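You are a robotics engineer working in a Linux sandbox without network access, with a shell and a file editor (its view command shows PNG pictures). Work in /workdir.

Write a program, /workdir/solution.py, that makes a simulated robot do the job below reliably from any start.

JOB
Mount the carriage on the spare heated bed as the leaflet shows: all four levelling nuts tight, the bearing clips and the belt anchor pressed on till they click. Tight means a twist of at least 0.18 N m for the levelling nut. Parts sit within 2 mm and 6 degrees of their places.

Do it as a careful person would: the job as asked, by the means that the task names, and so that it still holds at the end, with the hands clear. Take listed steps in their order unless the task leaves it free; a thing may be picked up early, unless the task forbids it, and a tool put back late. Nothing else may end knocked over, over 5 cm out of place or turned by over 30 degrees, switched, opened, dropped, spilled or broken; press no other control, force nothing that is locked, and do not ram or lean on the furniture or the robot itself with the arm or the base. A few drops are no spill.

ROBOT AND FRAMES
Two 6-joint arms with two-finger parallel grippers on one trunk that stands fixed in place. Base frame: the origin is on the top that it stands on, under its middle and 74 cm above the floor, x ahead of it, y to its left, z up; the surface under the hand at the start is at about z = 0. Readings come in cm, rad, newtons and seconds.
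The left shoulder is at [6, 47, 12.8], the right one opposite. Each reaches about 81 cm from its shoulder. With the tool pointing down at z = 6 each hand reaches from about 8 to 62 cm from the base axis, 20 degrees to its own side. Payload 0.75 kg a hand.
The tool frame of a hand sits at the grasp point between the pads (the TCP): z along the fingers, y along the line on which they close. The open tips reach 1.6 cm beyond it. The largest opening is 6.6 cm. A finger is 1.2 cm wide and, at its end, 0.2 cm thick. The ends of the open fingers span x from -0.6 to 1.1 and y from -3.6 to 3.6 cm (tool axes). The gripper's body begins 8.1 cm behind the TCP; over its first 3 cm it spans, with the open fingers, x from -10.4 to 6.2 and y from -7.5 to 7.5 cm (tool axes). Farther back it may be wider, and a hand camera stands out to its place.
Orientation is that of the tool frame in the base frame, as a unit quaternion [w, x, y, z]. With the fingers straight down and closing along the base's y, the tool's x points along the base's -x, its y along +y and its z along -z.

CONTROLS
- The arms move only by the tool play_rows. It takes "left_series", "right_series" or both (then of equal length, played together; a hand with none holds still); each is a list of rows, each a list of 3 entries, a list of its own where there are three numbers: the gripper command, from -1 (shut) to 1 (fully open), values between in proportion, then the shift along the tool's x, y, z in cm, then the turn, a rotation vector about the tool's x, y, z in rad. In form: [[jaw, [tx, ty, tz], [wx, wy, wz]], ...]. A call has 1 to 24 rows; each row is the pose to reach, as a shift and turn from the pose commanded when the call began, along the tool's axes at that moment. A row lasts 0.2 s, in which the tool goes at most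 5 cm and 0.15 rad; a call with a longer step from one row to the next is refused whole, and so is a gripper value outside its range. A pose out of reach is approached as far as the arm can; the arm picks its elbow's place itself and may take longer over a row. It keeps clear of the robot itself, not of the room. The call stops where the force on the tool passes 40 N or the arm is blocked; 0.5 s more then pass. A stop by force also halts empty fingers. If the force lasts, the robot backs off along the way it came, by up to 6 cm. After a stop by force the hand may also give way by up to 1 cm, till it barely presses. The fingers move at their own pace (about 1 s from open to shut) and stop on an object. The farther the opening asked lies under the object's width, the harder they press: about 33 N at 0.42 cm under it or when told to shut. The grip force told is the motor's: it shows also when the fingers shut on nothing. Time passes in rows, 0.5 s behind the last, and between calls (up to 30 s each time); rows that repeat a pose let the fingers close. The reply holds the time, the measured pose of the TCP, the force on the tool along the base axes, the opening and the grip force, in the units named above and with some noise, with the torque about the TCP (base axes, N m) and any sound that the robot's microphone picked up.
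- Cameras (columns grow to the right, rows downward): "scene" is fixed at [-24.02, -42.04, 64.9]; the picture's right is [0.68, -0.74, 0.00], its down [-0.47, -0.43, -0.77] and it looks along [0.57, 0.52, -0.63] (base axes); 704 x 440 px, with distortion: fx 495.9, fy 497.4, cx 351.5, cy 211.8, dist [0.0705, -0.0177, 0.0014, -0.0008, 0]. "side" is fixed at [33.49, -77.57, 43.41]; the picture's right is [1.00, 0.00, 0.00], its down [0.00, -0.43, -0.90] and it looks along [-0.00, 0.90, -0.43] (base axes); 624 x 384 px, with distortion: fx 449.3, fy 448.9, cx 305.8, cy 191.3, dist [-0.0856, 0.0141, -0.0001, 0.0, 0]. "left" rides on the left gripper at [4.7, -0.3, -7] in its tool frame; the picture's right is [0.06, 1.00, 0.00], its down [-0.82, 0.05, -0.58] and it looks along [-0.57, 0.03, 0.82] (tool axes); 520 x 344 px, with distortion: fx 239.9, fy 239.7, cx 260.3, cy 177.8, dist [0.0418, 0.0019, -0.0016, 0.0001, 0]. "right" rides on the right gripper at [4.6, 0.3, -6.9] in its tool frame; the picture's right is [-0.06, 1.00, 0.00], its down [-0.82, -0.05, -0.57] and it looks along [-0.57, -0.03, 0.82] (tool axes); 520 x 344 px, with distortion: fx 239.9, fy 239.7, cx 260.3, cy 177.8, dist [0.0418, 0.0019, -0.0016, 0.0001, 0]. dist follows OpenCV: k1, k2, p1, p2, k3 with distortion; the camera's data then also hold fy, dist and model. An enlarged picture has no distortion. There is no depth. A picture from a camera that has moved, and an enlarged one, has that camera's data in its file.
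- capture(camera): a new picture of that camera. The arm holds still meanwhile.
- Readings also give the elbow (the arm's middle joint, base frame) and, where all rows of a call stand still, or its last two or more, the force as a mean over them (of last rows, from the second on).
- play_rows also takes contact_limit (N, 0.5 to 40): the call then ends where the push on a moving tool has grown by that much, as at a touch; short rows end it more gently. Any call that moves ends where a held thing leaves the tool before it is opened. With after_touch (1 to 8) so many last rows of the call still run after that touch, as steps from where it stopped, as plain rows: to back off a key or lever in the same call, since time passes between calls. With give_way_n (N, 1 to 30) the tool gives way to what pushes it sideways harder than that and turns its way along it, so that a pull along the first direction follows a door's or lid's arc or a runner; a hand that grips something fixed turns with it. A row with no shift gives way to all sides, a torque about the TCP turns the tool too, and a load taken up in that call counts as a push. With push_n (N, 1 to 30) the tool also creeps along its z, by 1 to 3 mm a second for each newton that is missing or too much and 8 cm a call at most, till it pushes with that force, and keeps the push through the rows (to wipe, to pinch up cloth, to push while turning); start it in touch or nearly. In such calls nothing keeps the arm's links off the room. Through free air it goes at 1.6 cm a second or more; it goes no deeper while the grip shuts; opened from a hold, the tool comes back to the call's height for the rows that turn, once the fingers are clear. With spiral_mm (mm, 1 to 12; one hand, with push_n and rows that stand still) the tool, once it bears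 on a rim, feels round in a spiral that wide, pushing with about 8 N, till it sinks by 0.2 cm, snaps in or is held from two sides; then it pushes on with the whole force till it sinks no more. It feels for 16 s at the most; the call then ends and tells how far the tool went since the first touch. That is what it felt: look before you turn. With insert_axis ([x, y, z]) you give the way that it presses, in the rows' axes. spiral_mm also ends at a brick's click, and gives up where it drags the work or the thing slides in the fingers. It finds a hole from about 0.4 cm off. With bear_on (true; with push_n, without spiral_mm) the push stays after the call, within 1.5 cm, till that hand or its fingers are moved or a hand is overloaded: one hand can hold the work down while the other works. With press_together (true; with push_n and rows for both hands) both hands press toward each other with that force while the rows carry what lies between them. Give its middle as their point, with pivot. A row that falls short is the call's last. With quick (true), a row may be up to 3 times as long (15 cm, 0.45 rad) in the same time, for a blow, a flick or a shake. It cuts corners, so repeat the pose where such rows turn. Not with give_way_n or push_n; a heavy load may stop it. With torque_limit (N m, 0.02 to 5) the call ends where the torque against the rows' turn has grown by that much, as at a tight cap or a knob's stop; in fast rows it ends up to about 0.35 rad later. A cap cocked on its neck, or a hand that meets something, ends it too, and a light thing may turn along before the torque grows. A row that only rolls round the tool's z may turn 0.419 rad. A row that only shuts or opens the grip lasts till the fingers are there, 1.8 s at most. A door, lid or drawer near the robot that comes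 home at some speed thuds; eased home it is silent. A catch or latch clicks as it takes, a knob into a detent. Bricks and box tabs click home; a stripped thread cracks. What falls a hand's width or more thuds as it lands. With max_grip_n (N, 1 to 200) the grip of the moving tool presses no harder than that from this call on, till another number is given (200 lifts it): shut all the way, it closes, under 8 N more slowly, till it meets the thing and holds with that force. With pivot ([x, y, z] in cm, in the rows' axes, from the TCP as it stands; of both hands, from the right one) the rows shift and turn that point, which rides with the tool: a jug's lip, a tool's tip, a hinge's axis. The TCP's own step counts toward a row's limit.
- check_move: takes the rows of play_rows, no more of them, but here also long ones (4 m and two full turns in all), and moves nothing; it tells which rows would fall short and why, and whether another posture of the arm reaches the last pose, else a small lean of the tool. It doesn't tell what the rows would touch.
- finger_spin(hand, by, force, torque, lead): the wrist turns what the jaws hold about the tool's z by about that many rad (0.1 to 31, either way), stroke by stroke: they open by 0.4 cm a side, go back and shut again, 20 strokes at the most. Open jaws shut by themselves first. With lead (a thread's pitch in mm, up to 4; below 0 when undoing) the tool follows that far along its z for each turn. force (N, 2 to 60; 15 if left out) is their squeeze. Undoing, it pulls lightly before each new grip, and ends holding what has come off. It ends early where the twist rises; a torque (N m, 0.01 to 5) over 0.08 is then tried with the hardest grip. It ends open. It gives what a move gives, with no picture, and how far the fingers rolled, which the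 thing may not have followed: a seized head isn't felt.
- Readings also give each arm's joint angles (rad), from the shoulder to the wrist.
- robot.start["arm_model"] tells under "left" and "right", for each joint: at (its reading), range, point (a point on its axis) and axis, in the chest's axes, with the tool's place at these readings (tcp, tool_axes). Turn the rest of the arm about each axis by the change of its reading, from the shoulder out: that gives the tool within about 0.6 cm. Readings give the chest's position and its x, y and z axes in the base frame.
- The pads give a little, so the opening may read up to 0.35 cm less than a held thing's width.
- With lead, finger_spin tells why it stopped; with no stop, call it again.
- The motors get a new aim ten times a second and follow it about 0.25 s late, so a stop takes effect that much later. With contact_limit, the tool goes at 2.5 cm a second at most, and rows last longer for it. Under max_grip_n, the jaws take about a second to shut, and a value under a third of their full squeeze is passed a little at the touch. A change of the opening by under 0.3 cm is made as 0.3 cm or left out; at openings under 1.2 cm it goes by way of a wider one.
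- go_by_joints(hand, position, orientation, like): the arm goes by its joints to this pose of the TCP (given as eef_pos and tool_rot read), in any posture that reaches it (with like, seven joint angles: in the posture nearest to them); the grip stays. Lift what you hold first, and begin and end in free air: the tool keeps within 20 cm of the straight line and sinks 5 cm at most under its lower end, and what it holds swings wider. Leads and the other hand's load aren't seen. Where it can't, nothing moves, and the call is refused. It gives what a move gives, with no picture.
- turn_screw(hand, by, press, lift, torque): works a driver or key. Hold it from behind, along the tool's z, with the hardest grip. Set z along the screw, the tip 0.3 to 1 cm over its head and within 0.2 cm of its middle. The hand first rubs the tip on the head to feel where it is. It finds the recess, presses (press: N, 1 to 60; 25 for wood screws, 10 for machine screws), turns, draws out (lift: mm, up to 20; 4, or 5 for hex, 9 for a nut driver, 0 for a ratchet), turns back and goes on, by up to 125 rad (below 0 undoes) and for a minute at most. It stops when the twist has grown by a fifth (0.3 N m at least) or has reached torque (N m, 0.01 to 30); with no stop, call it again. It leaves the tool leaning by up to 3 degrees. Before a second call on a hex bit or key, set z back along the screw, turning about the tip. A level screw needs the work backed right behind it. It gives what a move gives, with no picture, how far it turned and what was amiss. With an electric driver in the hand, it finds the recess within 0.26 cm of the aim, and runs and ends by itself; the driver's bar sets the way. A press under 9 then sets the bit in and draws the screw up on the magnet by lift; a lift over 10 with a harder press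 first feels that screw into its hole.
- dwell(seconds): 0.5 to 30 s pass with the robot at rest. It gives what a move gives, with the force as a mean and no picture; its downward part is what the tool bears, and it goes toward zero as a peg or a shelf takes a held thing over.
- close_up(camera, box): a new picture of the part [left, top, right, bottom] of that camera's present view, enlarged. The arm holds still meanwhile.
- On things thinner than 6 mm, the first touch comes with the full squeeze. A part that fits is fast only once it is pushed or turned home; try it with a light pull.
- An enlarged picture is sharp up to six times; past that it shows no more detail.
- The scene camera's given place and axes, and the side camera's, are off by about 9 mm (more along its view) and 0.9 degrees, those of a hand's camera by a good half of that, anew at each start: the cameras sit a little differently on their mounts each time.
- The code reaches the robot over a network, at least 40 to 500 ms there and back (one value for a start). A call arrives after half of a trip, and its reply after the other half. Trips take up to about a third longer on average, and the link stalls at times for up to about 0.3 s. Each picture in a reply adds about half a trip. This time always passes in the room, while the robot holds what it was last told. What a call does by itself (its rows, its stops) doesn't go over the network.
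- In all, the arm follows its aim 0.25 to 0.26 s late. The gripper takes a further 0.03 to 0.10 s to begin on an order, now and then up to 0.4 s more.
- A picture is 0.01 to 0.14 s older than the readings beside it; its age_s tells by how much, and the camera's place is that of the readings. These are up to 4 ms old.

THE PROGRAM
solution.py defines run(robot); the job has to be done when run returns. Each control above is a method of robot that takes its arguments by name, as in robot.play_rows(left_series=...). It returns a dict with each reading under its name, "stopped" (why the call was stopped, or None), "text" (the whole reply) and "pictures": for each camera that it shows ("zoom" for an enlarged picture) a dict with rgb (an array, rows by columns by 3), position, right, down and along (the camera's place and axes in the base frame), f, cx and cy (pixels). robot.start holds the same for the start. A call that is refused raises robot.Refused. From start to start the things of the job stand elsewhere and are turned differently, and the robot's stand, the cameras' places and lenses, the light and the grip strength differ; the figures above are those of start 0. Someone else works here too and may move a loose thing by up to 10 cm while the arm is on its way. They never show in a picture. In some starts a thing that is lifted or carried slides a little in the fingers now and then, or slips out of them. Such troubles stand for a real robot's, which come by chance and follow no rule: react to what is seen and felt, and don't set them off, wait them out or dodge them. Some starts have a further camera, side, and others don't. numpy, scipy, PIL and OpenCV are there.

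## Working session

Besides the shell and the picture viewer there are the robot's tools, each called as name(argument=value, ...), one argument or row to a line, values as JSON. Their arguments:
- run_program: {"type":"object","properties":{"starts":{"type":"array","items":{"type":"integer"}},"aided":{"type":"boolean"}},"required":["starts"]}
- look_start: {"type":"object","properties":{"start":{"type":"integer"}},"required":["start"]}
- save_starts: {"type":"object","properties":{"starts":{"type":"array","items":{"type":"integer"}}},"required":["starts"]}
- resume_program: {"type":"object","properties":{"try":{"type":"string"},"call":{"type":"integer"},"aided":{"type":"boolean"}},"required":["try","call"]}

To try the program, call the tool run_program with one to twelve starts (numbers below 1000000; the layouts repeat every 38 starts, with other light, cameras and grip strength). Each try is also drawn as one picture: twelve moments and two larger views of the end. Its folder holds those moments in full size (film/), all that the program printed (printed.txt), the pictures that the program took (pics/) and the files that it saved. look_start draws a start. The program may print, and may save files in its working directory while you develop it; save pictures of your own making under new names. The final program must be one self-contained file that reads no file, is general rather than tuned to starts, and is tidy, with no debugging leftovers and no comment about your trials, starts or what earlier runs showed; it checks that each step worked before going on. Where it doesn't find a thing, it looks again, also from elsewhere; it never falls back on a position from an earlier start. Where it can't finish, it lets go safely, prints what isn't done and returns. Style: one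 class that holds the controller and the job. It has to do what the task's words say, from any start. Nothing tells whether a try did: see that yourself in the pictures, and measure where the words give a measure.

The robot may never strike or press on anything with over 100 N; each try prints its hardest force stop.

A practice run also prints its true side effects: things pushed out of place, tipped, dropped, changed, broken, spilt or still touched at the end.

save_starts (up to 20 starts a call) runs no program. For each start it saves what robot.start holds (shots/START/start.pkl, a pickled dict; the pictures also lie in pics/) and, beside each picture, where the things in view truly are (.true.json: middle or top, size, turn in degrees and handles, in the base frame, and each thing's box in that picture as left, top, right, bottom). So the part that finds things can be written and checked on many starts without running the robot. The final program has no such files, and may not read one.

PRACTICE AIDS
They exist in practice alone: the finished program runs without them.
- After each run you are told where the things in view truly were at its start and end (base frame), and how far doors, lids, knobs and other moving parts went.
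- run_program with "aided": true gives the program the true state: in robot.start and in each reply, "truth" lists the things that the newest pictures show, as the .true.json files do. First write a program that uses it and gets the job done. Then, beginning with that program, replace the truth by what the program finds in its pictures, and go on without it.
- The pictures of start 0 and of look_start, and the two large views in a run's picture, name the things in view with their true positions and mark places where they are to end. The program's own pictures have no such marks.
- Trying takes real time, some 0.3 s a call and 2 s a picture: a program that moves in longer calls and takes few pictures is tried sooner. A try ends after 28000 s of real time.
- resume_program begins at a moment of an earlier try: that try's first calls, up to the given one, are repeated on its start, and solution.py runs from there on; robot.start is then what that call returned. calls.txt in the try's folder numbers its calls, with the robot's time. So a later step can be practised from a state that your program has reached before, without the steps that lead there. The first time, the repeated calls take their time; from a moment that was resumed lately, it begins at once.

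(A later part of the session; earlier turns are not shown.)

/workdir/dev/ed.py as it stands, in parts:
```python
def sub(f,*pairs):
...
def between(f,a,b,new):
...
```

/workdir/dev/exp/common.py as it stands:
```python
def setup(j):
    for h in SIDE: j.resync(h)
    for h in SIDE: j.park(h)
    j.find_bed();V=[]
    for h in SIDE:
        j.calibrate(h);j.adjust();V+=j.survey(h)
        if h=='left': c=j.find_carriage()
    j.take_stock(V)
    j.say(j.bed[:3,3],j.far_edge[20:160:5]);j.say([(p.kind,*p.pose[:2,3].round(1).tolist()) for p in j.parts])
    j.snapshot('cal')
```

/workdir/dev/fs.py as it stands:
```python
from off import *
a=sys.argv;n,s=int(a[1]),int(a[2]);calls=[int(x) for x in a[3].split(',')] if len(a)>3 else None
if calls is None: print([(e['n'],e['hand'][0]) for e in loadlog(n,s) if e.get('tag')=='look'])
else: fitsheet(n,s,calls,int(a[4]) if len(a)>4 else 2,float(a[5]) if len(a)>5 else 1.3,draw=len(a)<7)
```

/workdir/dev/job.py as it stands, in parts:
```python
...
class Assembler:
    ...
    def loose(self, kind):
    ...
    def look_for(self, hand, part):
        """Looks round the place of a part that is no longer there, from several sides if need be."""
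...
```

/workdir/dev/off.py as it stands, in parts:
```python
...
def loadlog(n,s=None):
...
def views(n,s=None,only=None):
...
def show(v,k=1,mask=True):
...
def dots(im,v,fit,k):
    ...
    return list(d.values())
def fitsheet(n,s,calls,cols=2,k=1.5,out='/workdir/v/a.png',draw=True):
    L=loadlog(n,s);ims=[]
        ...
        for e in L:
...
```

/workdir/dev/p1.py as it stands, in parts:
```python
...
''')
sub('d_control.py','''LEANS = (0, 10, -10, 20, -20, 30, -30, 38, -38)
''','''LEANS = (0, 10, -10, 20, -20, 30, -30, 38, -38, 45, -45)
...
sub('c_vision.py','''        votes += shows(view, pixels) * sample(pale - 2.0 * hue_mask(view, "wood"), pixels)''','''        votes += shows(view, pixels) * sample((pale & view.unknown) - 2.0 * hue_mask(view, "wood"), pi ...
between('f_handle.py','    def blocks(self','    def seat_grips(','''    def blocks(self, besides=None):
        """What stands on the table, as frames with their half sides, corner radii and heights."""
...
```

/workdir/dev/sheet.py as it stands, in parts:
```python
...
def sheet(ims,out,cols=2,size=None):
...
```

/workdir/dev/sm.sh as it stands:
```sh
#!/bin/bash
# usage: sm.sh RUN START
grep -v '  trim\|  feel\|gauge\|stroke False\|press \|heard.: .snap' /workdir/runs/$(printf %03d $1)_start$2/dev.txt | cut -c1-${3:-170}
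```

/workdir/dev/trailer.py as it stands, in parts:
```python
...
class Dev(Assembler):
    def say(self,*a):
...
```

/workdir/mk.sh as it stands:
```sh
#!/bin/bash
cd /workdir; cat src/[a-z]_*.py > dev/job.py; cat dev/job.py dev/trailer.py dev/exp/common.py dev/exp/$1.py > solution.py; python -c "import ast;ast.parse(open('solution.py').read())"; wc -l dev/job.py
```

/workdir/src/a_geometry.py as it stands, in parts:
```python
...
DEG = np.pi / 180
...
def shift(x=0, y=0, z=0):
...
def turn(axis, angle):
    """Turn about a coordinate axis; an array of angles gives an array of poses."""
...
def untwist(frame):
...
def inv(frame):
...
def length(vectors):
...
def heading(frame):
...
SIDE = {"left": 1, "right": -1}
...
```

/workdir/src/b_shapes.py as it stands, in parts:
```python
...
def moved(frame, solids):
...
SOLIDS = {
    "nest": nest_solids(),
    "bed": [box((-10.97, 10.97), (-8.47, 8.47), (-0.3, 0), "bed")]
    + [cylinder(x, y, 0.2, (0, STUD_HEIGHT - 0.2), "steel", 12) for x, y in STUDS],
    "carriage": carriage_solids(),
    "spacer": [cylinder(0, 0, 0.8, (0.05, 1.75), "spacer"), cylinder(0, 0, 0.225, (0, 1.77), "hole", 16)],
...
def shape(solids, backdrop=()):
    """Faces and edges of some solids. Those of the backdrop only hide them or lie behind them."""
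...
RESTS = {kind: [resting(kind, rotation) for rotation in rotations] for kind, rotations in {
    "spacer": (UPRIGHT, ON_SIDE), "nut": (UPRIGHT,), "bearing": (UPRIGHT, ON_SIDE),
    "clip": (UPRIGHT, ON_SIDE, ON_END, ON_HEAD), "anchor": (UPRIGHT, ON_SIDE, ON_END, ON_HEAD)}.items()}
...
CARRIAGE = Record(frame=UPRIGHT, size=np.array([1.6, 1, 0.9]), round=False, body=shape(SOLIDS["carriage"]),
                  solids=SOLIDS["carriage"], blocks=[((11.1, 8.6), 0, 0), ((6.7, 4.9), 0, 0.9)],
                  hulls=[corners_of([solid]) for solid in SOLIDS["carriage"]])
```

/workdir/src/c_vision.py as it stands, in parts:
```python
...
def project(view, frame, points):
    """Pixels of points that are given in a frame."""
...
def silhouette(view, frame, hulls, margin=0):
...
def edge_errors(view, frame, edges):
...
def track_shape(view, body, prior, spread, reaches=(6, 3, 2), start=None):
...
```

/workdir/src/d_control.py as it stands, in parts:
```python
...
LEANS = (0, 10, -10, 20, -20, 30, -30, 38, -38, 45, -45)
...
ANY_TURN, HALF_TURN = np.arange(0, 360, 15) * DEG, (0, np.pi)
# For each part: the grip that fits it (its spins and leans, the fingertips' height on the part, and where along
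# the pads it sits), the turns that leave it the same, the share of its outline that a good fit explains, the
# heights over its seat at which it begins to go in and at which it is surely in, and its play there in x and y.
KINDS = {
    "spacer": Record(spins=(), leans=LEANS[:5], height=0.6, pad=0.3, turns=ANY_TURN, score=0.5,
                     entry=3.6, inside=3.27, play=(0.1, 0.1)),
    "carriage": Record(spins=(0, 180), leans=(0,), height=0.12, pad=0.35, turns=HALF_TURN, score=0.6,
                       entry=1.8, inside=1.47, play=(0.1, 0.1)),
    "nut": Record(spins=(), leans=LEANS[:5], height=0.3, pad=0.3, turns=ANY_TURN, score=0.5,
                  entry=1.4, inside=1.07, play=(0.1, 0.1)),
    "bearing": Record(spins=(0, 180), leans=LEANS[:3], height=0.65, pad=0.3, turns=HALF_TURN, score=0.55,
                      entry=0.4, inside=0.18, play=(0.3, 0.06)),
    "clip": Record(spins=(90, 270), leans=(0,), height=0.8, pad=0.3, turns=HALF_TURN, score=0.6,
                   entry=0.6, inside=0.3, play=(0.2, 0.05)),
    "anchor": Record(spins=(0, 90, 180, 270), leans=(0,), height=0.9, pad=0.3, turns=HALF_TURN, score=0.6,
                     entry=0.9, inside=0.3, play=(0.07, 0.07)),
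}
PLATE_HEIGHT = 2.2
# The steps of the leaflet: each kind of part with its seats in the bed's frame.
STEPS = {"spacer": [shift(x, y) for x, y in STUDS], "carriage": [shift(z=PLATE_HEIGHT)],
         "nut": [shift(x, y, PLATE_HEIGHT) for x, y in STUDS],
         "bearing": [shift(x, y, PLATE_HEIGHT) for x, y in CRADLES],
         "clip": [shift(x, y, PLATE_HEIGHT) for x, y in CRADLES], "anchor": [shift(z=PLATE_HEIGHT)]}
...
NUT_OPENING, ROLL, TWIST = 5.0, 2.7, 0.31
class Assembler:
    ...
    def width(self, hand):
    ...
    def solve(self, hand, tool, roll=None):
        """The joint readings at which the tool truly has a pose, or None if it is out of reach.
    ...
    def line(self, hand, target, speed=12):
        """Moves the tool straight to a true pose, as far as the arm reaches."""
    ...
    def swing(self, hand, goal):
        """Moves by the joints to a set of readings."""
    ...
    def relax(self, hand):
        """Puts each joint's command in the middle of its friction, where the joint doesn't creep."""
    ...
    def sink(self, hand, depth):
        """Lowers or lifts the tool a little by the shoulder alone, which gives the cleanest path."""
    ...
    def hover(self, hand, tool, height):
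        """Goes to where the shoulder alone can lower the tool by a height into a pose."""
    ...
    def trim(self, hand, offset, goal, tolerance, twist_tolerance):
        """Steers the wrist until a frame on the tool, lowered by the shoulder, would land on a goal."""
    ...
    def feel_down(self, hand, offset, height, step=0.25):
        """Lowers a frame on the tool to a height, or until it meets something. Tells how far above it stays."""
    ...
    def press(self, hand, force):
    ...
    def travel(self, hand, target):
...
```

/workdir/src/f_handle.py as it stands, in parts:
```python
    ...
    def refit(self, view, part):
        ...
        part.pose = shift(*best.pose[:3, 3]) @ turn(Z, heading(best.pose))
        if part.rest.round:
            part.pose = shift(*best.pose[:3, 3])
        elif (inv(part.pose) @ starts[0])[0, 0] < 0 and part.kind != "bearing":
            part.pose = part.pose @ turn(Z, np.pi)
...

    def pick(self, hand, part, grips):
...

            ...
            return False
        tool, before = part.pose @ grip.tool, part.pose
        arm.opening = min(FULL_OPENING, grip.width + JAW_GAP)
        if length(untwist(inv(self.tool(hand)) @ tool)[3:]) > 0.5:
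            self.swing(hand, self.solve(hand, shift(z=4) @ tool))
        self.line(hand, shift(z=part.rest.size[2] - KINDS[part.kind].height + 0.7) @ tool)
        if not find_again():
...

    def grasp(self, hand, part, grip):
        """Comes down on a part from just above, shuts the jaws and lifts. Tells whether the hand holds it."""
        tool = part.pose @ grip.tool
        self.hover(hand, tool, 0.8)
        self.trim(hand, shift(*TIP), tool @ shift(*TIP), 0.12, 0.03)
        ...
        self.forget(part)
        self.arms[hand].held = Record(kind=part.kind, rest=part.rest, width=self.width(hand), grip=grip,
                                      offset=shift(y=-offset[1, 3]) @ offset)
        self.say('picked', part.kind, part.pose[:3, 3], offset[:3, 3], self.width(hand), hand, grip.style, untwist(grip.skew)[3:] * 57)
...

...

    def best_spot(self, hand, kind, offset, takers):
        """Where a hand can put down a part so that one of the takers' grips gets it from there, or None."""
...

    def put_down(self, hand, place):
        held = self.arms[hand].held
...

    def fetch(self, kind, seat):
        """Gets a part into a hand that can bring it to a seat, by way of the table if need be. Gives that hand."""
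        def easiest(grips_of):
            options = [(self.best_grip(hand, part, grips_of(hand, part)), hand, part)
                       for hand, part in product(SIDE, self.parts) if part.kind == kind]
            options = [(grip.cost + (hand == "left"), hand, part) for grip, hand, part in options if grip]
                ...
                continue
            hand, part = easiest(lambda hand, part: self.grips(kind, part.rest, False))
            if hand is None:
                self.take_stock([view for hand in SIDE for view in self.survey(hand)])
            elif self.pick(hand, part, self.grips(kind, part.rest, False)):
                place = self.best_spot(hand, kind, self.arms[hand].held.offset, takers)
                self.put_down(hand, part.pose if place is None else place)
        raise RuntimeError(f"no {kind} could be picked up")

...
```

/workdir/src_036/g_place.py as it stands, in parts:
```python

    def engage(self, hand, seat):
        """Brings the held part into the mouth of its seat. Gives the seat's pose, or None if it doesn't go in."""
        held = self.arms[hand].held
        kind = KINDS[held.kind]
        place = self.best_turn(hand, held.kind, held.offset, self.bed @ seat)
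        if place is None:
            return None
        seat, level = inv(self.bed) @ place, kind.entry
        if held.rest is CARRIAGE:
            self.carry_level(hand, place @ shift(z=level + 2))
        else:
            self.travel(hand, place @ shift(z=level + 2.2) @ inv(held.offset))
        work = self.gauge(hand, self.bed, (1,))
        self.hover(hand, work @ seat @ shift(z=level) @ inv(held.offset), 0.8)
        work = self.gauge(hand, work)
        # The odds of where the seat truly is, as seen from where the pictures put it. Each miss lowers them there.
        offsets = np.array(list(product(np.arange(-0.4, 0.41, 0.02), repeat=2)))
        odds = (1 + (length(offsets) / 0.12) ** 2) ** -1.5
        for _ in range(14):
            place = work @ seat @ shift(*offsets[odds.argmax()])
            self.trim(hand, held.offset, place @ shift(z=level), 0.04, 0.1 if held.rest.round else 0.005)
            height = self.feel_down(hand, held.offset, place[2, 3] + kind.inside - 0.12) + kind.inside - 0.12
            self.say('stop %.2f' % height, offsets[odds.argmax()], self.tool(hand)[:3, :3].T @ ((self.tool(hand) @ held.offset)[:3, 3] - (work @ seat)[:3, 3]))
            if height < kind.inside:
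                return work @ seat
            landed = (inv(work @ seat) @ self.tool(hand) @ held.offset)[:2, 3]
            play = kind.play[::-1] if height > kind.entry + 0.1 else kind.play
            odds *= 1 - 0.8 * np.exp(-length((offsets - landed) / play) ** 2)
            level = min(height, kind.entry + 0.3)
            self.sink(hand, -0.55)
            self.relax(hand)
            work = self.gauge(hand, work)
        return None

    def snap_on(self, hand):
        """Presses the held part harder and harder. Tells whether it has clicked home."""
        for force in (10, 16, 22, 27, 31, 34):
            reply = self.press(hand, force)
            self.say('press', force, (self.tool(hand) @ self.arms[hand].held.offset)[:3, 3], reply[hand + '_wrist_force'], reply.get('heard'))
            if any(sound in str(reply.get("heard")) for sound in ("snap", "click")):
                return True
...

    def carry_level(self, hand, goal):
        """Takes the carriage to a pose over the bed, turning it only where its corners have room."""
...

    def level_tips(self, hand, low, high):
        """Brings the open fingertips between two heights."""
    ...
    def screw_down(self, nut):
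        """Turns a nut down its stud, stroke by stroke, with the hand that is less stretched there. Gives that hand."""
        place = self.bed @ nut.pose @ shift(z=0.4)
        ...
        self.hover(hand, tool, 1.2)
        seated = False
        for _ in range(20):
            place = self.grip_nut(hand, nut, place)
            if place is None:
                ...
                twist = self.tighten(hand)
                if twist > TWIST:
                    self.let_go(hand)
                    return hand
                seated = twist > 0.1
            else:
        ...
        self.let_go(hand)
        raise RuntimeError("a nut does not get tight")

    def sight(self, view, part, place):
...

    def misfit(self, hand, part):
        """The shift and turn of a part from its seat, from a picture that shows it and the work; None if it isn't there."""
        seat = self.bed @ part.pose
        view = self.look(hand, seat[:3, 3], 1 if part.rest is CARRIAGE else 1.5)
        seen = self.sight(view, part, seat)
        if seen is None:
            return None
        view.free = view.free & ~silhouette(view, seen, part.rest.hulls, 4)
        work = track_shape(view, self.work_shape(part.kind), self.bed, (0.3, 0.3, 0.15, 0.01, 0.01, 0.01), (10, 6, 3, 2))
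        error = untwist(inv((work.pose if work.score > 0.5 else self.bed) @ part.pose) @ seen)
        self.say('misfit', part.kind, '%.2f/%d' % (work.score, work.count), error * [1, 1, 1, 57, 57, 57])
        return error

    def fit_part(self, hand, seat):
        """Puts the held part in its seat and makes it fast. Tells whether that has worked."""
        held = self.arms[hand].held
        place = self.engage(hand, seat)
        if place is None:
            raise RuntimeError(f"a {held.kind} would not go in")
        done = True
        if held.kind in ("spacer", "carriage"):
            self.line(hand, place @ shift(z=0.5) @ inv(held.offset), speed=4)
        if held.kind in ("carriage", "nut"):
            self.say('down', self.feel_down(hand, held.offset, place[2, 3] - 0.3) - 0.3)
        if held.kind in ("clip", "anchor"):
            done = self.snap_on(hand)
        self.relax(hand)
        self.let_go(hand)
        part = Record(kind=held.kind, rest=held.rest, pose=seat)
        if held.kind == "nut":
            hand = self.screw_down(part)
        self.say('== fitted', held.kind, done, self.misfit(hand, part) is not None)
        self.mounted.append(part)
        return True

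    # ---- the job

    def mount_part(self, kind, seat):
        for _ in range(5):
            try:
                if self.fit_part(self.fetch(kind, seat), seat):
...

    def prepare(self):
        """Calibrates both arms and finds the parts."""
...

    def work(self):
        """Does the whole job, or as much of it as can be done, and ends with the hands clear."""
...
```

```bash
cd /workdir/dev; cat > p2.py <<'E'
from ed import *
sub('f_handle.py','''        if part.rest.round:
            grip.tool = inv(part.pose) @ shift(*part.pose[:3, 3] - before[:3, 3]) @ tool
''','','''        tool, before = part.pose @ grip.tool, part.pose
''','''        tool = part.pose @ grip.tool
''','''        if length(untwist(inv(self.tool(hand)) @ tool)[3:]) > 0.5:
            self.swing(hand, self.solve(hand, shift(z=4) @ tool))
''','''        if length(untwist(inv(self.tool(hand)) @ tool)[3:]) > 0.5:
            self.swing(hand, self.raised(hand, shift(z=4) @ tool, 0))
''','''width=self.width(hand), grip=grip,
''','''width=self.width(hand), grip=grip, origin=part.pose,
''')
between('f_handle.py','    def put_down(','    def fetch(','''    def carry_level(self, hand, start, goal):
        """Takes the carriage between its stand and the bed, turning it only over the bed, where its corners have room."""
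        offset, (x, y) = self.arms[hand].held.offset, self.bed[:2, 3]
        if self.tool("right")[1, 3] > -42:
            self.park("right")
        ends = []
        for end in (start, goal):
            stops = [end[:2, 3], (x, end[1, 3]), (x, y)] if abs(end[1, 3] - y) > 5 else [(x, y)]
            ends.append([shift(*stop, self.bed[2, 3] + 7.5) @ turn(Z, heading(end)) @ inv(offset) for stop in stops])
        for tool in ends[0]:
            self.line(hand, tool)
        self.swing(hand, self.raised(hand, ends[1][-1], 0))
        for tool in ends[1][-2::-1]:
            self.line(hand, tool)
        self.line(hand, goal @ inv(offset), speed=6)

    def put_down(self, hand, takers):
        """Sets the held part down: the carriage on its stand, any other where one of the takers' grips can get it."""
        held = self.arms[hand].held
        self.line(hand, shift(z=2.5) @ self.tool(hand), speed=6)
        if held.rest is CARRIAGE:
            place = self.stand
            self.carry_level(hand, self.tool(hand) @ held.offset, shift(z=2) @ place)
        else:
            place = self.best_spot(hand, held.offset, takers)
            self.travel(hand, shift(z=3) @ place @ inv(held.offset))
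        self.hover(hand, place @ inv(held.offset), 0.7)
        self.feel_down(hand, held.offset, place[2, 3] - 0.2)
        self.relax(hand)
        landed = self.tool(hand) @ held.offset
        self.parts.append(Record(kind=held.kind, rest=held.rest, range=0,
                                 pose=shift(*landed[:2, 3], place[2, 3]) @ turn(Z, heading(landed))))
        self.let_go(hand)

''')
between('f_handle.py','    def best_spot(','    def carry_level(','''    def best_spot(self, hand, offset, takers):
        """Where a hand can put down a part, if possible so that one of the takers' grips gets it from there."""
        options, blocks = [], self.blocks()
        for spot, angle in product(self.free_spots()[:100], np.arange(0, 360, 30) * DEG):
            part = Record(pose=shift(*spot) @ turn(Z, angle))
            if self.reaches(hand, part.pose @ inv(offset), 4.5, blocks):
                grips = [self.best_grip(taker, part, grips) for taker, grips in takers.items()]
                cost = min((grip.cost for grip in grips if grip), default=50)
                options.append((cost + self.effort(hand, part.pose @ inv(offset)), part.pose))
            if sum(cost < 50 or not takers for cost, _ in options) > 15:
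                break
        return min(options, key=lambda option: option[0], default=(0, self.arms[hand].held.origin))[1]

''')
sub('f_handle.py','''                place = self.best_spot(hand, kind, self.arms[hand].held.offset, takers)
                self.put_down(hand, part.pose if place is None else place)
''','''                self.put_down(hand, takers)
''','''            hand, part = easiest(lambda hand, part: self.grips(kind, part.rest, False))
''','''            if kind == "carriage":
                break
            hand, part = easiest(lambda hand, part: self.grips(kind, part.rest, False))
''','''                       for hand, part in product(SIDE, self.parts) if part.kind == kind]''','''                       for hand, part in product(SIDE, self.loose(kind))]''','''        self.line(hand, shift(z=2.5) @ self.tool(hand), speed=6)
        if held.rest is CARRIAGE:
            place = self.stand
''','''        if held.rest is CARRIAGE:
            place = held.origin
''')
between('g_place.py','    def engage(','    def level_tips(','''    def engage(self, hand, seat):
        """Brings the held part into its seat, pressing it on if it snaps. Gives the seat's pose, or None if it won't go in."""
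        held = self.arms[hand].held
        kind, clicks = KINDS[held.kind], self.clicks
        place = self.best_turn(hand, held.kind, held.offset, self.bed @ seat)
        if place is None:
            return None
        seat, level = inv(self.bed) @ place, kind.entry
        if held.rest is CARRIAGE:
            self.carry_level(hand, self.tool(hand) @ held.offset, place @ shift(z=level + 2))
        else:
            self.travel(hand, place @ shift(z=level + 2.2) @ inv(held.offset))
        work = self.gauge(hand, self.bed, (1,))
        self.hover(hand, work @ seat @ shift(z=level) @ inv(held.offset), 0.8)
        # The odds of where the seat truly is, as seen from where the pictures put it. Each miss lowers them there.
        offsets = np.array(list(product(np.arange(-0.4, 0.41, 0.02), repeat=2)))
        odds = (1 + (length(offsets) / 0.12) ** 2) ** -1.5
        for _ in range(14):
            work = self.gauge(hand, work)
            place = work @ seat @ shift(*offsets[odds.argmax()])
            self.trim(hand, held.offset, place @ shift(z=level), 0.04, 0.1 if held.rest.round else 0.005)
            height = self.feel_down(hand, held.offset, place[2, 3] + kind.inside - 0.12) + kind.inside - 0.12
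            self.say('stop %.2f' % height, offsets[odds.argmax()], self.tool(hand)[:3, :3].T @ ((self.tool(hand) @ held.offset)[:3, 3] - (work @ seat)[:3, 3]))
            if height < kind.inside and (not kind.snaps or self.snap_on(hand, clicks)):
                return work @ seat
            landed = (inv(work @ seat) @ self.tool(hand) @ held.offset)[:2, 3]
            play = kind.play[::-1] if height > kind.entry + 0.1 else kind.play
            odds *= 1 - 0.8 * np.exp(-length((offsets - landed) / play) ** 2)
            level = np.clip(height, kind.entry - 0.15, kind.entry + 0.3)
            self.sink(hand, min(height - level, 0) - 0.55)
            self.relax(hand)
        self.line(hand, shift(z=3) @ self.tool(hand), speed=6)
        return None

    def snap_on(self, hand, clicks):
        """Presses the held part harder and harder. Tells whether more than so many clicks have been heard by then."""
        for force in (10, 16, 22, 27, 31, 34):
            if self.clicks == clicks:
                self.press(hand, force)
                self.say('press', force, (self.tool(hand) @ self.arms[hand].held.offset)[:3, 3], self.state[hand + '_wrist_force'], self.clicks - clicks)
        self.relax(hand)
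        return self.clicks > clicks

''')
sub('g_place.py','''with the hand that is less stretched there. Gives that hand."""''','''with the hand that is less stretched there. Tells whether it is tight."""''','''        seated = False
        for _ in range(20):
''','''        seated, twist = False, 0
        for _ in range(20):
''','''                if twist > TWIST:
                    self.let_go(hand)
                    return hand
''','''                if twist > TWIST:
                    break
''','''        raise RuntimeError("a nut does not get tight")
''','''        return twist > TWIST
''')
between('g_place.py','    def misfit(','    def prepare(','''    def misfit(self, hand, part):
        """The shift and turn of a part from its seat, from a picture that shows it and the work; None if it isn't there."""
        seat = self.bed @ part.pose
        for zoom in (1, 1, 1) if part.rest is CARRIAGE else (1.5, 2.5, 1):
            view = self.look(hand, seat[:3, 3], zoom)
            seen = self.sight(view, part, seat)
            if seen is not None:
                view.free = view.free & ~silhouette(view, seen, part.rest.hulls, 4)
                work = track_shape(view, self.work_shape(part.kind), self.bed, (0.3, 0.3, 0.15, 0.01, 0.01, 0.01), (10, 6, 3, 2))
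                error = untwist(inv((work.pose if work.score > 0.5 else self.bed) @ part.pose) @ seen)
                self.say('misfit', part.kind, '%.2f/%d' % (work.score, work.count), error * [1, 1, 1, 57, 57, 57])
                return error
            self.line(hand, shift(z=1) @ self.tool(hand) @ turn(Z, 0.3))
        return None

    def make_fast(self, hand, part):
        """Tells whether a part that has been let go sits as it should: a nut tight, and any other in its place."""
        if part.kind == "nut":
            return self.screw_down(part) or self.screw_down(part)
        if KINDS[part.kind].snaps:
            return True
        error = self.misfit(hand, part)
        return error is not None and (np.abs(error[:3]) < KINDS[part.kind].leeway).all() and length(error[3:]) < 6 * DEG

    def fit_part(self, hand, seat):
        """Puts the held part in its seat, and takes it up again if it sits amiss. Tells whether it sits in the end."""
        for _ in range(3):
            held = self.arms[hand].held
            place = self.engage(hand, seat)
            if place is None:
                break
            if held.kind in ("spacer", "carriage"):
                self.line(hand, place @ shift(z=0.5) @ inv(held.offset), speed=4)
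            if held.kind in ("carriage", "nut"):
                self.feel_down(hand, held.offset, place[2, 3] - 0.3)
            self.relax(hand)
            self.let_go(hand)
            part = Record(kind=held.kind, rest=held.rest, pose=seat)
            if self.make_fast(hand, part):
                self.say('== fitted', held.kind)
                self.mounted.append(part)
                return True
            self.say('AMISS', held.kind)
            part.pose, held.grip.tool, held.grip.skew = place, inv(held.offset), np.eye(4)
            if held.kind == "nut" or not self.grasp(hand, part, held.grip):
                self.look_for(hand, part)
                return False
            self.arms[hand].held.origin = held.origin
        self.say('SET ASIDE', held.kind)
        self.put_down(hand, {})
        return False

    # ---- the job

    def mount_part(self, kind, seat):
        for _ in range(6):
            try:
                if self.fit_part(self.fetch(kind, seat), seat):
                    return
            except InterruptedError as slip:
                self.say('SLIP', slip)
                hand = next(hand for hand, arm in self.arms.items() if arm.held)
                part = Record(kind=kind, pose=self.tool(hand) @ self.arms[hand].held.offset)
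                self.let_go(hand)
                self.look_for(hand, part)
        raise RuntimeError(f"a {kind} could not be fitted")

''')
between('g_place.py','    def work(',None,'''    def clear_hands(self):
        """Sets down what the hands still hold, and takes them out of the way."""
        for hand, arm in sorted(self.arms.items(), key=lambda item: self.tool(item[0])[2, 3]):
            try:
                if arm.held:
                    self.line(hand, shift(z=3) @ self.tool(hand), speed=6)
                    self.put_down(hand, {})
                elif self.width(hand) > arm.opening + 0.5:
                    self.let_go(hand)
                self.park(hand)
            except (InterruptedError, self.robot.Refused) as trouble:
                arm.held = None
                print(f"The {hand} hand could not be cleared: {trouble}")

    def work(self):
        """Does the whole job, or as much of it as can be done, and ends with the hands clear."""
        try:
            self.prepare()
            for kind, seats in STEPS.items():
                for seat in seats:
                    self.mount_part(kind, seat)
        except (RuntimeError, ValueError, self.robot.Refused) as trouble:
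            self.say(traceback.format_exc())
            missing = {kind: len(seats) - sum(part.kind == kind for part in self.mounted) for kind, seats in STEPS.items()}
            print(f"Not done: {trouble}. Still to be mounted:", {kind: count for kind, count in missing.items() if count})
        self.clear_hands()
''')
between('d_control.py','# For each part: the grip','PLATE_HEIGHT = 2.2','''# For each part: the grip that fits it (its spins and leans, the fingertips' height on the part, and where along
# the pads it sits), the turns that leave it the same, the share of its outline that a good fit explains, the
# heights over its seat at which it begins to go in and at which it is surely in, its play there in x and y, and
# whether it snaps on or else how far off its seat a picture may show it.
KINDS = {
    "spacer": Record(spins=(), leans=LEANS[:5], height=0.6, pad=0.3, turns=ANY_TURN, score=0.5,
                     entry=3.6, inside=3.27, play=(0.1, 0.1), snaps=False, leeway=(0.4, 0.4, 0.4)),
    "carriage": Record(spins=(0, 180), leans=(0,), height=0.12, pad=0.35, turns=HALF_TURN, score=0.6,
                       entry=1.8, inside=1.47, play=(0.1, 0.1), snaps=False, leeway=(0.4, 0.4, 0.3)),
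    "nut": Record(spins=(), leans=LEANS[:5], height=0.3, pad=0.3, turns=ANY_TURN, score=0.5,
                  entry=1.4, inside=1.07, play=(0.1, 0.1), snaps=False),
    "bearing": Record(spins=(0, 180), leans=LEANS[:3], height=0.65, pad=0.3, turns=HALF_TURN, score=0.55,
                      entry=0.4, inside=0.18, play=(0.3, 0.06), snaps=False, leeway=(0.2, 0.13, 0.13)),
    "clip": Record(spins=(90, 270), leans=(0,), height=0.8, pad=0.3, turns=HALF_TURN, score=0.6,
                   entry=0.6, inside=0.3, play=(0.2, 0.05), snaps=True),
    "anchor": Record(spins=(0, 90, 180, 270), leans=(0,), height=0.9, pad=0.3, turns=HALF_TURN, score=0.6,
                     entry=0.9, inside=0.3, play=(0.07, 0.07), snaps=True),
}
''')
E
python p2.py; cd ..; ./mk.sh full; python - <<'E'
import re,glob,numpy as np
np.set_printoptions(precision=2,suppress=True)
# hop statistics per kind
from collections import defaultdict
H=defaultdict(list)
for f in glob.glob('/workdir/runs/036_start*/dev.txt'):
    n=0
    for l in open(f):
        if ' stop ' in l: n+=1
        if '== fitted' in l: H[l.split()[4]].append(n);n=0
for k,v in H.items(): print(k,sorted(v))
E
```

```text
1714 dev/job.py
spacer [1, 1, 1, 1, 1, 1, 1, 1, 1, 1, 1, 1, 1, 1, 1, 1, 1, 1, 2, 2, 2, 2, 2, 2, 2, 2, 2, 3, 3]
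carriage [1, 1, 1, 1, 1, 1]
nut [1, 1, 1, 1, 1, 1, 1, 1, 1, 1, 1, 1, 1, 1, 1, 1, 1, 2, 2, 2, 2, 2, 2, 3]
bearing [1, 1, 1, 1, 1, 1, 1, 1, 1, 1, 1, 1, 1, 1, 1, 2, 2, 2, 2, 2, 4, 7, 9]
clip [1, 1, 1, 1, 1, 1, 1, 2, 2, 2, 2, 2, 2, 2, 3, 3, 3, 3, 6]
anchor [1, 1, 1, 1]
```

```bash
cd /workdir/dev; cat exp/e4.py | head -20; cat > exp/e5.py <<'E'
RESUME='/workdir/runs/021_start0/snap_carriage.pkl'
def experiment(j):
    j.robot.n=240;j.clicks=0;j.surveys=1
    for p in j.parts: p.range=getattr(p,'range',0)
    eng=j.engage;todo=[]
    def engage(hand,seat):
        if todo:
            d=todo.pop();K=KINDS['bearing'];K.inside=0.45
            r=eng(hand,seat@shift(y=d));K.inside=0.18
            if r is None: return r
            sgn=np.sign((inv(j.bed@seat)@r)[0,0]);return r@shift(y=-d*sgn)
        return eng(hand,seat)
    j.engage=engage
    for k,d in ((0,0.2),(1,-0.17),(2,0.3)):
        todo.append(d);j.mount_part('bearing',STEPS['bearing'][k])
    j.clear_hands()
E
cd ..; ./mk.sh e5
```

```text
RESUME='/workdir/runs/021_start0/snap_carriage.pkl'
def experiment(j):
    j.robot.n=240
    for s in STEPS['nut']: j.mount_part('nut',s)
1714 dev/job.py
```

resume_program(
  try="021_start0",
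  call=240,
)

```text
start 0: the program ran to its end; ended at 672 s after 184 calls; force stops 0; side effects: none; picture: runs/037_start0/film.png
truly, at the start (base frame, cm): bed carriage middle [35.9, 36.7, 1.9], turned 180.0 degrees; silicone spacer middle [19.2, -1.1, 0.9], turned 89.0 degrees; linear bearing middle [22.8, -21.1, 0.7], turned 86.0 degrees; silicone spacer middle [45.9, -17.6, 0.9], turned 175.0 degrees; linear bearing middle [41.6, -12.2, 0.7], turned 26.0 degrees; silicone spacer middle [8.8, -14.0, 0.9], turned -115.0 degrees; linear bearing middle [48.3, 18.5, 0.7], turned -29.0 degrees; silicone spacer middle [23.2, -14.0, 0.9], turned -141.0 degrees; linear bearing middle [55.9, -11.7, 0.7], turned 67.0 degrees; levelling nut middle [48.4, 0.2, 0.5], turned -101.0 degrees; levelling nut middle [21.1, -31.1, 0.5], turned 8.0 degrees; levelling nut middle [54.4, -17.6, 0.5], turned 127.0 degrees; levelling nut middle [46.4, -23.8, 0.5], turned -53.0 degrees; bearing clip middle [17.3, 3.2, 1.0], turned -65.0 degrees; bearing clip middle [22.3, -7.3, 1.0], turned -76.0 degrees; bearing clip middle [19.1, -16.5, 1.0], turned -76.0 degrees
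truly, at the end (base frame, cm): bed carriage middle [34.7, 8.0, 3.6], turned 90.0 degrees; silicone spacer middle [42.2, 18.0, 2.0], turned 112.0 degrees; linear bearing middle [31.3, 2.8, 4.0], turned 90.0 degrees; silicone spacer middle [27.3, -2.0, 2.0], turned -172.0 degrees; linear bearing middle [38.0, 2.8, 4.2], turned 92.0 degrees; silicone spacer middle [42.3, -1.9, 2.0], turned -142.0 degrees; linear bearing middle [31.4, 13.2, 4.2], turned -90.0 degrees; silicone spacer middle [27.2, 18.0, 2.0], turned -128.0 degrees; linear bearing middle [55.9, -11.7, 0.7], turned 67.0 degrees; levelling nut middle [48.4, 0.2, 0.5], turned -101.0 degrees; levelling nut middle [21.1, -31.1, 0.5], turned 8.0 degrees; levelling nut middle [54.4, -17.6, 0.5], turned 127.0 degrees; levelling nut middle [46.4, -23.8, 0.5], turned -53.0 degrees; bearing clip middle [17.3, 3.2, 1.0], turned -65.0 degrees; bearing clip middle [22.3, -7.3, 1.0], turned -76.0 degrees; bearing clip middle [19.1, -16.5, 1.0], turned -76.0 degrees
press None stops None
```

```bash
cd /workdir/dev; ./sm.sh 37 0; python fs.py 37 0
```

```text
[259 440s] picked bearing [ 41.14 -12.09  -0.01] [0.36 0.13 2.35] 2.28 right (-10, 0) [0. 0. 0.]
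[276 463s] stop 0.42 [0. 0.] [-0.16 -0.03 -0.4 ]
[280 468s] sight bearing 0.80/47 [ 0.18  0.25 -0.06  0.52  0.09 -0.79]
[280 468s] misfit bearing 0.76/292 [ 0.04  0.14  0.17  0.57  0.33 -0.91]
[280 468s] AMISS bearing
[287 479s] picked bearing [37.6   3.08  3.13] [ 0.29 -0.07  2.38] 2.31 right (-10, 0) [0. 0. 0.]
[302 497s] stop 0.05 [0. 0.] [ 0.05  0.09 -0.06]
[306 502s] sight bearing 0.87/47 [ 0.11  0.18 -0.02  0.87  0.06  0.25]
[306 502s] misfit bearing 0.76/301 [0.01 0.04 0.02 0.96 0.26 0.19]
[306 502s] == fitted bearing
[321 527s] picked bearing [47.93 18.67 -0.04] [0.3  0.11 2.36] 2.28 left (-10, 180) [0. 0. 0.]
[338 550s] stop 0.37 [0. 0.] [-0.11 -0.02 -0.36]
[342 555s] sight bearing 0.73/43 [-0.03  0.05  0.01 -0.92  0.01 -0.26]
[342 555s] misfit bearing 0.73/283 [-0.07 -0.06  0.02 -0.98 -0.06 -0.23]
[342 555s] == fitted bearing
[359 583s] picked bearing [ 22.27 -20.79   0.01] [ 0.34 -0.01  2.28] 2.28 right (0, 0) [0. 0. 0.]
[373 603s] stop 0.31 [0. 0.] [ 0.03 -0.03 -0.31]
[377 608s] sight bearing 0.83/49 [ 0.1   0.3  -0.01  0.36  0.04 -0.38]
[377 608s] misfit bearing 0.78/220 [ 0.    0.15  0.02  0.36  0.18 -0.46]
[377 608s] AMISS bearing
[385 620s] picked bearing [30.78  3.06  3.29] [ 0.33 -0.01  2.45] 2.35 right (0, 0) [0. 0. 0.]
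[403 642s] stop 0.20 [0. 0.] [ 0.02  0.04 -0.2 ]
[416 658s] stop 0.11 [ 0.   -0.04] [ 0.14  0.01 -0.1 ]
[420 662s] sight bearing 0.99/66 [ 0.01  0.11 -0.03 -0.25  0.01  0.29]
[420 662s] misfit bearing 0.70/194 [-0.05 -0.04 -0.01 -0.42  0.23  0.39]
[420 662s] == fitted bearing
[(246, 'r'), (248, 'r'), (264, 'r'), (267, 'r'), (268, 'r'), (280, 'r'), (292, 'r'), (295, 'r'), (296, 'r'), (306, 'r'), (312, 'l'), (314, 'l'), (326, 'l'), (329, 'l'), (330, 'l'), (342, 'l'), (348, 'r'), (350, 'r'), (365, 'r'), (368, 'r'), (369, 'r'), (377, 'r'), (390, 'r'), (393, 'r'), (394, 'r'), (406, 'r'), (407, 'r'), (420, 'r')]
```

```bash
cd /workdir/dev; cat > t6.py <<'E'
from off import *
L=loadlog(37,0);ims=[]
for v in views(37,0,[280,306,342,377,420]):
    im=show(v,3,False);F=[e for e in L if e.get('tag')=='fit' and e['view']==v.n]
    dots(im,v,Record(**F[0]),3);u,w=(project(v,F[0]['pose'],np.array([0,0,.75]))*3).astype(int)
    im=im[max(w-230,0):w+230,max(u-260,0):u+260].copy();cv2.putText(im,'%d'%v.n,(5,20),0,.6,(255,255,255),2);ims.append(cv2.resize(im,(520,460)))
sheet(ims,'/workdir/v/a.png',3)
E
python t6.py
```

```text
(no output)
```

View /workdir/v/a.png

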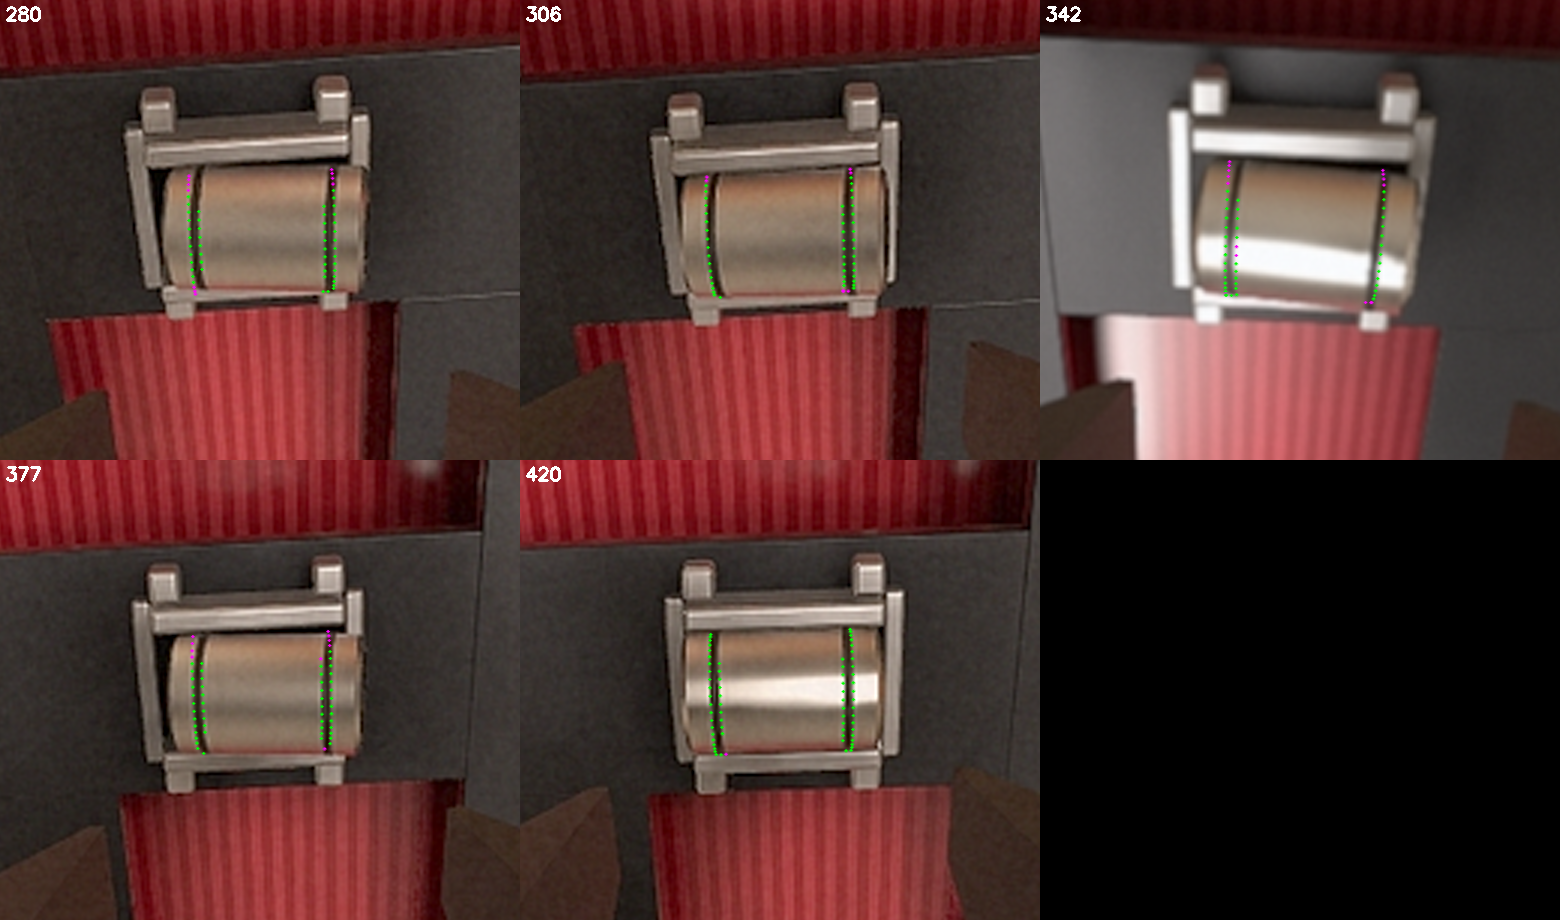

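```bash
cd /workdir/dev; cat > t7.py <<'E'
from off import *
import re
def cases():
    for r,s in [(37,0)]+[(36,s) for s in (41,43,47,51,52,60)]:
        ns=[int(l[1:].split()[0]) for l in open(f'/workdir/runs/{r:03d}_start{s}/dev.txt') if 'misfit bearing' in l]
        L=loadlog(r,s)
        for v in views(r,s,ns):
            F=[e for e in L if e.get('tag')=='fit' and e['view']==v.n]
            yield r,s,v,F
if not os.path.exists('dev/bcases.pkl'): pickle.dump(list(cases()),open('dev/bcases.pkl','wb'))
for r,s,v,F in pickle.load(open('dev/bcases.pkl','rb')):
    work=F[1]['pose'];seat=min(STEPS['bearing'],key=lambda t:length((work@t)[:3,3]-F[0]['pose'][:3,3]));P=work@seat
    body=shape(RESTS['bearing'][0].solids,moved(inv(seat)@STEPS['carriage'][0],SOLIDS['carriage']))
    out=[]
    for a in (0,1,-1):
        start=P@shift(0,.1*a,.17*abs(a))@shift(z=.75)@turn(X,a*.14)@shift(z=-.75)
        f=track_shape(v,body,start,(.05,.1,.05,.15,.001,.01),(6,4,2,2));e=untwist(inv(P)@f.pose@shift(z=.75))-[0,0,.75,0,0,0]
        out.append((f.count,e[3]*57,e[1],e[2],np.sqrt(np.mean(np.minimum(edge_errors(v,f.pose,f.edges)**2,1)))))
    print(r,s,v.n,' | '.join('%d %5.1f y%5.2f z%5.2f r%.2f'%o for o in out))
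E
python t7.py
```

```text
37 0 280 39  -2.1 y 0.10 z 0.01 r0.55 | 48   7.7 y 0.21 z 0.18 r0.20 | 20 -10.5 y-0.00 z 0.16 r0.68
37 0 306 58   4.4 y 0.07 z 0.02 r0.32 | 51   6.0 y 0.08 z 0.15 r0.34 | 33  -6.6 y-0.06 z 0.15 r0.70
37 0 342 44  -1.3 y-0.05 z 0.01 r0.62 | 25   5.5 y 0.05 z 0.16 r0.61 | 79  -6.1 y-0.11 z 0.17 r0.39
37 0 377 39  -1.8 y 0.11 z-0.00 r0.53 | 48   7.8 y 0.23 z 0.18 r0.21 | 26 -11.8 y-0.00 z 0.17 r0.66
37 0 420 63  -0.5 y-0.04 z-0.01 r0.33 | 26   7.1 y 0.06 z 0.16 r0.63 | 52  -3.0 y-0.06 z 0.16 r0.51
36 41 923 57   0.1 y 0.03 z-0.00 r0.33 | 54   3.4 y 0.07 z 0.14 r0.53 | 41  -5.5 y-0.03 z 0.16 r0.46
36 41 961 60  -0.6 y 0.04 z-0.01 r0.35 | 51   2.1 y 0.08 z 0.13 r0.53 | 68  -4.0 y-0.00 z 0.14 r0.55
36 41 999 63  -0.3 y 0.03 z-0.02 r0.34 | 70   2.5 y 0.06 z 0.12 r0.44 | 61  -3.5 y-0.00 z 0.13 r0.53
36 41 1063 54   0.1 y-0.03 z-0.01 r0.21 | 41   6.8 y 0.05 z 0.16 r0.47 | 50  -3.3 y-0.07 z 0.14 r0.52
36 43 848 55   0.4 y 0.05 z-0.01 r0.34 | 42   3.2 y 0.09 z 0.15 r0.63 | 47  -5.5 y-0.02 z 0.16 r0.57
36 43 886 60  -0.8 y 0.02 z-0.01 r0.32 | 61   1.7 y 0.05 z 0.13 r0.46 | 56  -4.8 y-0.02 z 0.14 r0.54
36 43 950 59   1.0 y-0.04 z-0.02 r0.32 | 44   8.6 y 0.04 z 0.15 r0.63 | 57  -3.3 y-0.09 z 0.14 r0.50
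36 43 1016 55  -0.7 y 0.04 z-0.01 r0.28 | 54   2.9 y 0.09 z 0.14 r0.43 | 40  -7.9 y-0.03 z 0.15 r0.62
36 47 911 60  -0.7 y 0.03 z-0.01 r0.36 | 53   2.5 y 0.07 z 0.14 r0.56 | 41  -7.6 y-0.04 z 0.16 r0.55
36 47 997 60  -0.7 y 0.03 z-0.01 r0.40 | 59   2.9 y 0.07 z 0.14 r0.58 | 47  -5.9 y-0.03 z 0.15 r0.60
36 47 1035 59  -0.3 y 0.04 z-0.03 r0.36 | 54   2.6 y 0.07 z 0.15 r0.54 | 32  -9.2 y-0.06 z 0.15 r0.59
36 47 1106 60  -0.2 y 0.00 z-0.01 r0.39 | 57   3.2 y 0.04 z 0.14 r0.53 | 45  -3.7 y-0.04 z 0.15 r0.60
36 51 941 55   1.0 y 0.03 z-0.03 r0.34 | 39   5.0 y 0.08 z 0.15 r0.69 | 37  -5.9 y-0.06 z 0.16 r0.60
36 51 1099 62  -0.6 y 0.02 z-0.01 r0.49 | 46   2.0 y 0.05 z 0.13 r0.61 | 64  -5.3 y-0.04 z 0.15 r0.64
36 51 1256 54   0.3 y-0.02 z-0.01 r0.56 | 46   4.8 y 0.03 z 0.14 r0.58 | 37  -3.4 y-0.08 z 0.15 r0.68
36 52 875 60  -0.2 y 0.04 z-0.01 r0.37 | 46   2.3 y 0.08 z 0.13 r0.46 | 38  -8.6 y-0.05 z 0.14 r0.73
36 52 946 54  -0.5 y 0.01 z-0.02 r0.45 | 61   3.7 y 0.07 z 0.14 r0.59 | 40  -7.2 y-0.06 z 0.16 r0.64
36 52 984 64  -0.5 y 0.00 z-0.01 r0.46 | 39   4.2 y 0.07 z 0.16 r0.55 | 41  -6.2 y-0.05 z 0.15 r0.67
36 52 1050 57  -0.2 y 0.02 z-0.01 r0.48 | 43   2.2 y 0.06 z 0.14 r0.63 | 47  -2.8 y-0.02 z 0.14 r0.61
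36 60 962 58   1.0 y 0.04 z-0.02 r0.34 | 43   3.6 y 0.07 z 0.14 r0.64 | 38  -6.6 y-0.06 z 0.15 r0.61
36 60 1016 58  -1.6 y 0.04 z-0.02 r0.48 | 40   5.6 y 0.13 z 0.16 r0.54 | 37  -9.8 y-0.04 z 0.15 r0.67
36 60 1090 52   0.1 y 0.05 z-0.01 r0.26 | 36   3.0 y 0.10 z 0.16 r0.31 | 46  -6.4 y-0.01 z 0.14 r0.63
36 60 1162 60  -0.8 y 0.01 z-0.03 r0.36 | 46   1.9 y 0.04 z 0.14 r0.61 | 39  -7.5 y-0.07 z 0.15 r0.63
```

```bash
cd /workdir/dev; cat > t8.py <<'E'
from off import *
for r,s,v,F in pickle.load(open('dev/bcases.pkl','rb')):
    work=F[1]['pose'];seat=min(STEPS['bearing'],key=lambda t:length((work@t)[:3,3]-F[0]['pose'][:3,3]));P=work@seat
    body=shape(RESTS['bearing'][0].solids,moved(inv(seat)@STEPS['carriage'][0],SOLIDS['carriage']))
    o=[]
    for spread,reach in (((.3,.3,.15,.15,.001,.01),(14,8,4,2)),((.3,.3,.15,.15,.001,.01),(14,8,6,4,3,2))):
        f=track_shape(v,body,v.bed@seat,spread,reach);e=untwist(inv(P)@f.pose);o.append('%.2f %5.1f'%(f.score,e[3]*57))
    fs=[track_shape(v,body,P@shift(z=.75)@turn(X,a)@shift(z=-.75),(.1,.2,.1,.15,.001,.01),(6,4,2,2)) for a in (0,.12,-.12)]
    o+=['%.2f %5.1f'%(f.score,untwist(inv(P)@f.pose)[3]*57) for f in fs]
    print(r,s,v.n,' | '.join(o))
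E
python t8.py
```

```text
37 0 280 1.00   7.7 | 1.00   7.7 | 1.00   6.3 | 1.00   7.4 | 0.75  -2.1
37 0 306 1.00   5.0 | 1.00   5.0 | 1.00   4.8 | 1.00   5.6 | 1.00   4.3
37 0 342 0.99  -7.7 | 0.96  -7.2 | 0.99  -7.7 | 0.67   0.5 | 0.99  -7.7
37 0 377 1.00   6.9 | 1.00   6.9 | 0.98   5.7 | 0.59   4.7 | 0.81  -1.3
37 0 420 1.00  -0.9 | 1.00  -0.9 | 1.00  -0.8 | 1.00  -0.4 | 1.00  -1.1
36 41 923 1.00  -1.7 | 1.00  -1.5 | 0.98   0.6 | 1.00   0.9 | 1.00  -1.4
36 41 961 1.00  -0.8 | 1.00  -0.8 | 1.00  -0.4 | 0.98   0.2 | 1.00  -0.8
36 41 999 0.97  -0.2 | 0.97  -0.1 | 1.00  -0.3 | 0.99   1.6 | 0.99  -0.9
36 41 1063 1.00  -0.2 | 1.00  -0.2 | 1.00   0.1 | 1.00   1.1 | 1.00  -0.3
36 43 848 0.97   0.6 | 0.97   0.6 | 1.00   0.8 | 0.98   0.8 | 1.00  -1.2
36 43 886 1.00  -0.8 | 1.00  -0.9 | 1.00  -0.7 | 1.00   1.4 | 1.00  -1.0
36 43 950 1.00   0.8 | 1.00   0.8 | 1.00   0.8 | 0.98   1.1 | 0.98  -1.8
36 43 1016 1.00   0.8 | 1.00   0.8 | 0.97  -0.0 | 1.00   0.0 | 1.00  -0.8
36 47 911 1.00  -0.2 | 1.00  -0.4 | 1.00  -0.1 | 1.00   0.5 | 1.00  -0.6
36 47 997 1.00  -0.5 | 1.00  -0.4 | 1.00  -0.3 | 1.00   1.3 | 1.00  -0.7
36 47 1035 1.00  -0.4 | 1.00  -0.5 | 1.00  -0.1 | 0.98   0.2 | 1.00  -0.7
36 47 1106 1.00  -0.5 | 1.00  -0.5 | 1.00  -0.3 | 0.95   2.3 | 1.00  -1.0
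36 51 941 1.00  -0.3 | 1.00  -0.1 | 1.00   1.1 | 1.00   1.7 | 1.00  -1.2
36 51 1099 1.00  -0.0 | 1.00  -0.1 | 1.00  -0.4 | 1.00  -0.3 | 1.00  -0.6
36 51 1256 0.97  -0.7 | 0.97  -0.6 | 0.97  -0.8 | 0.86   1.0 | 0.89  -2.4
36 52 875 1.00   0.4 | 1.00   0.4 | 1.00  -0.1 | 1.00   0.4 | 1.00  -2.2
36 52 946 0.97  -0.6 | 0.98  -0.6 | 1.00  -0.4 | 1.00   0.1 | 1.00  -0.4
36 52 984 1.00  -1.5 | 1.00  -1.5 | 1.00  -0.3 | 0.97   0.7 | 1.00  -2.6
36 52 1050 1.00  -0.9 | 1.00  -0.9 | 0.98  -0.5 | 0.98  -0.1 | 1.00  -0.9
36 60 962 0.97   1.1 | 0.97   1.1 | 1.00   1.0 | 1.00   1.6 | 0.98  -0.6
36 60 1016 1.00   0.8 | 1.00  -0.8 | 0.98  -1.3 | 1.00   0.1 | 0.97  -2.4
36 60 1090 1.00   1.0 | 1.00   1.0 | 1.00   0.9 | 1.00   1.6 | 1.00  -1.7
36 60 1162 0.97  -0.8 | 0.97  -0.8 | 1.00  -0.8 | 1.00   0.8 | 1.00  -0.9
```

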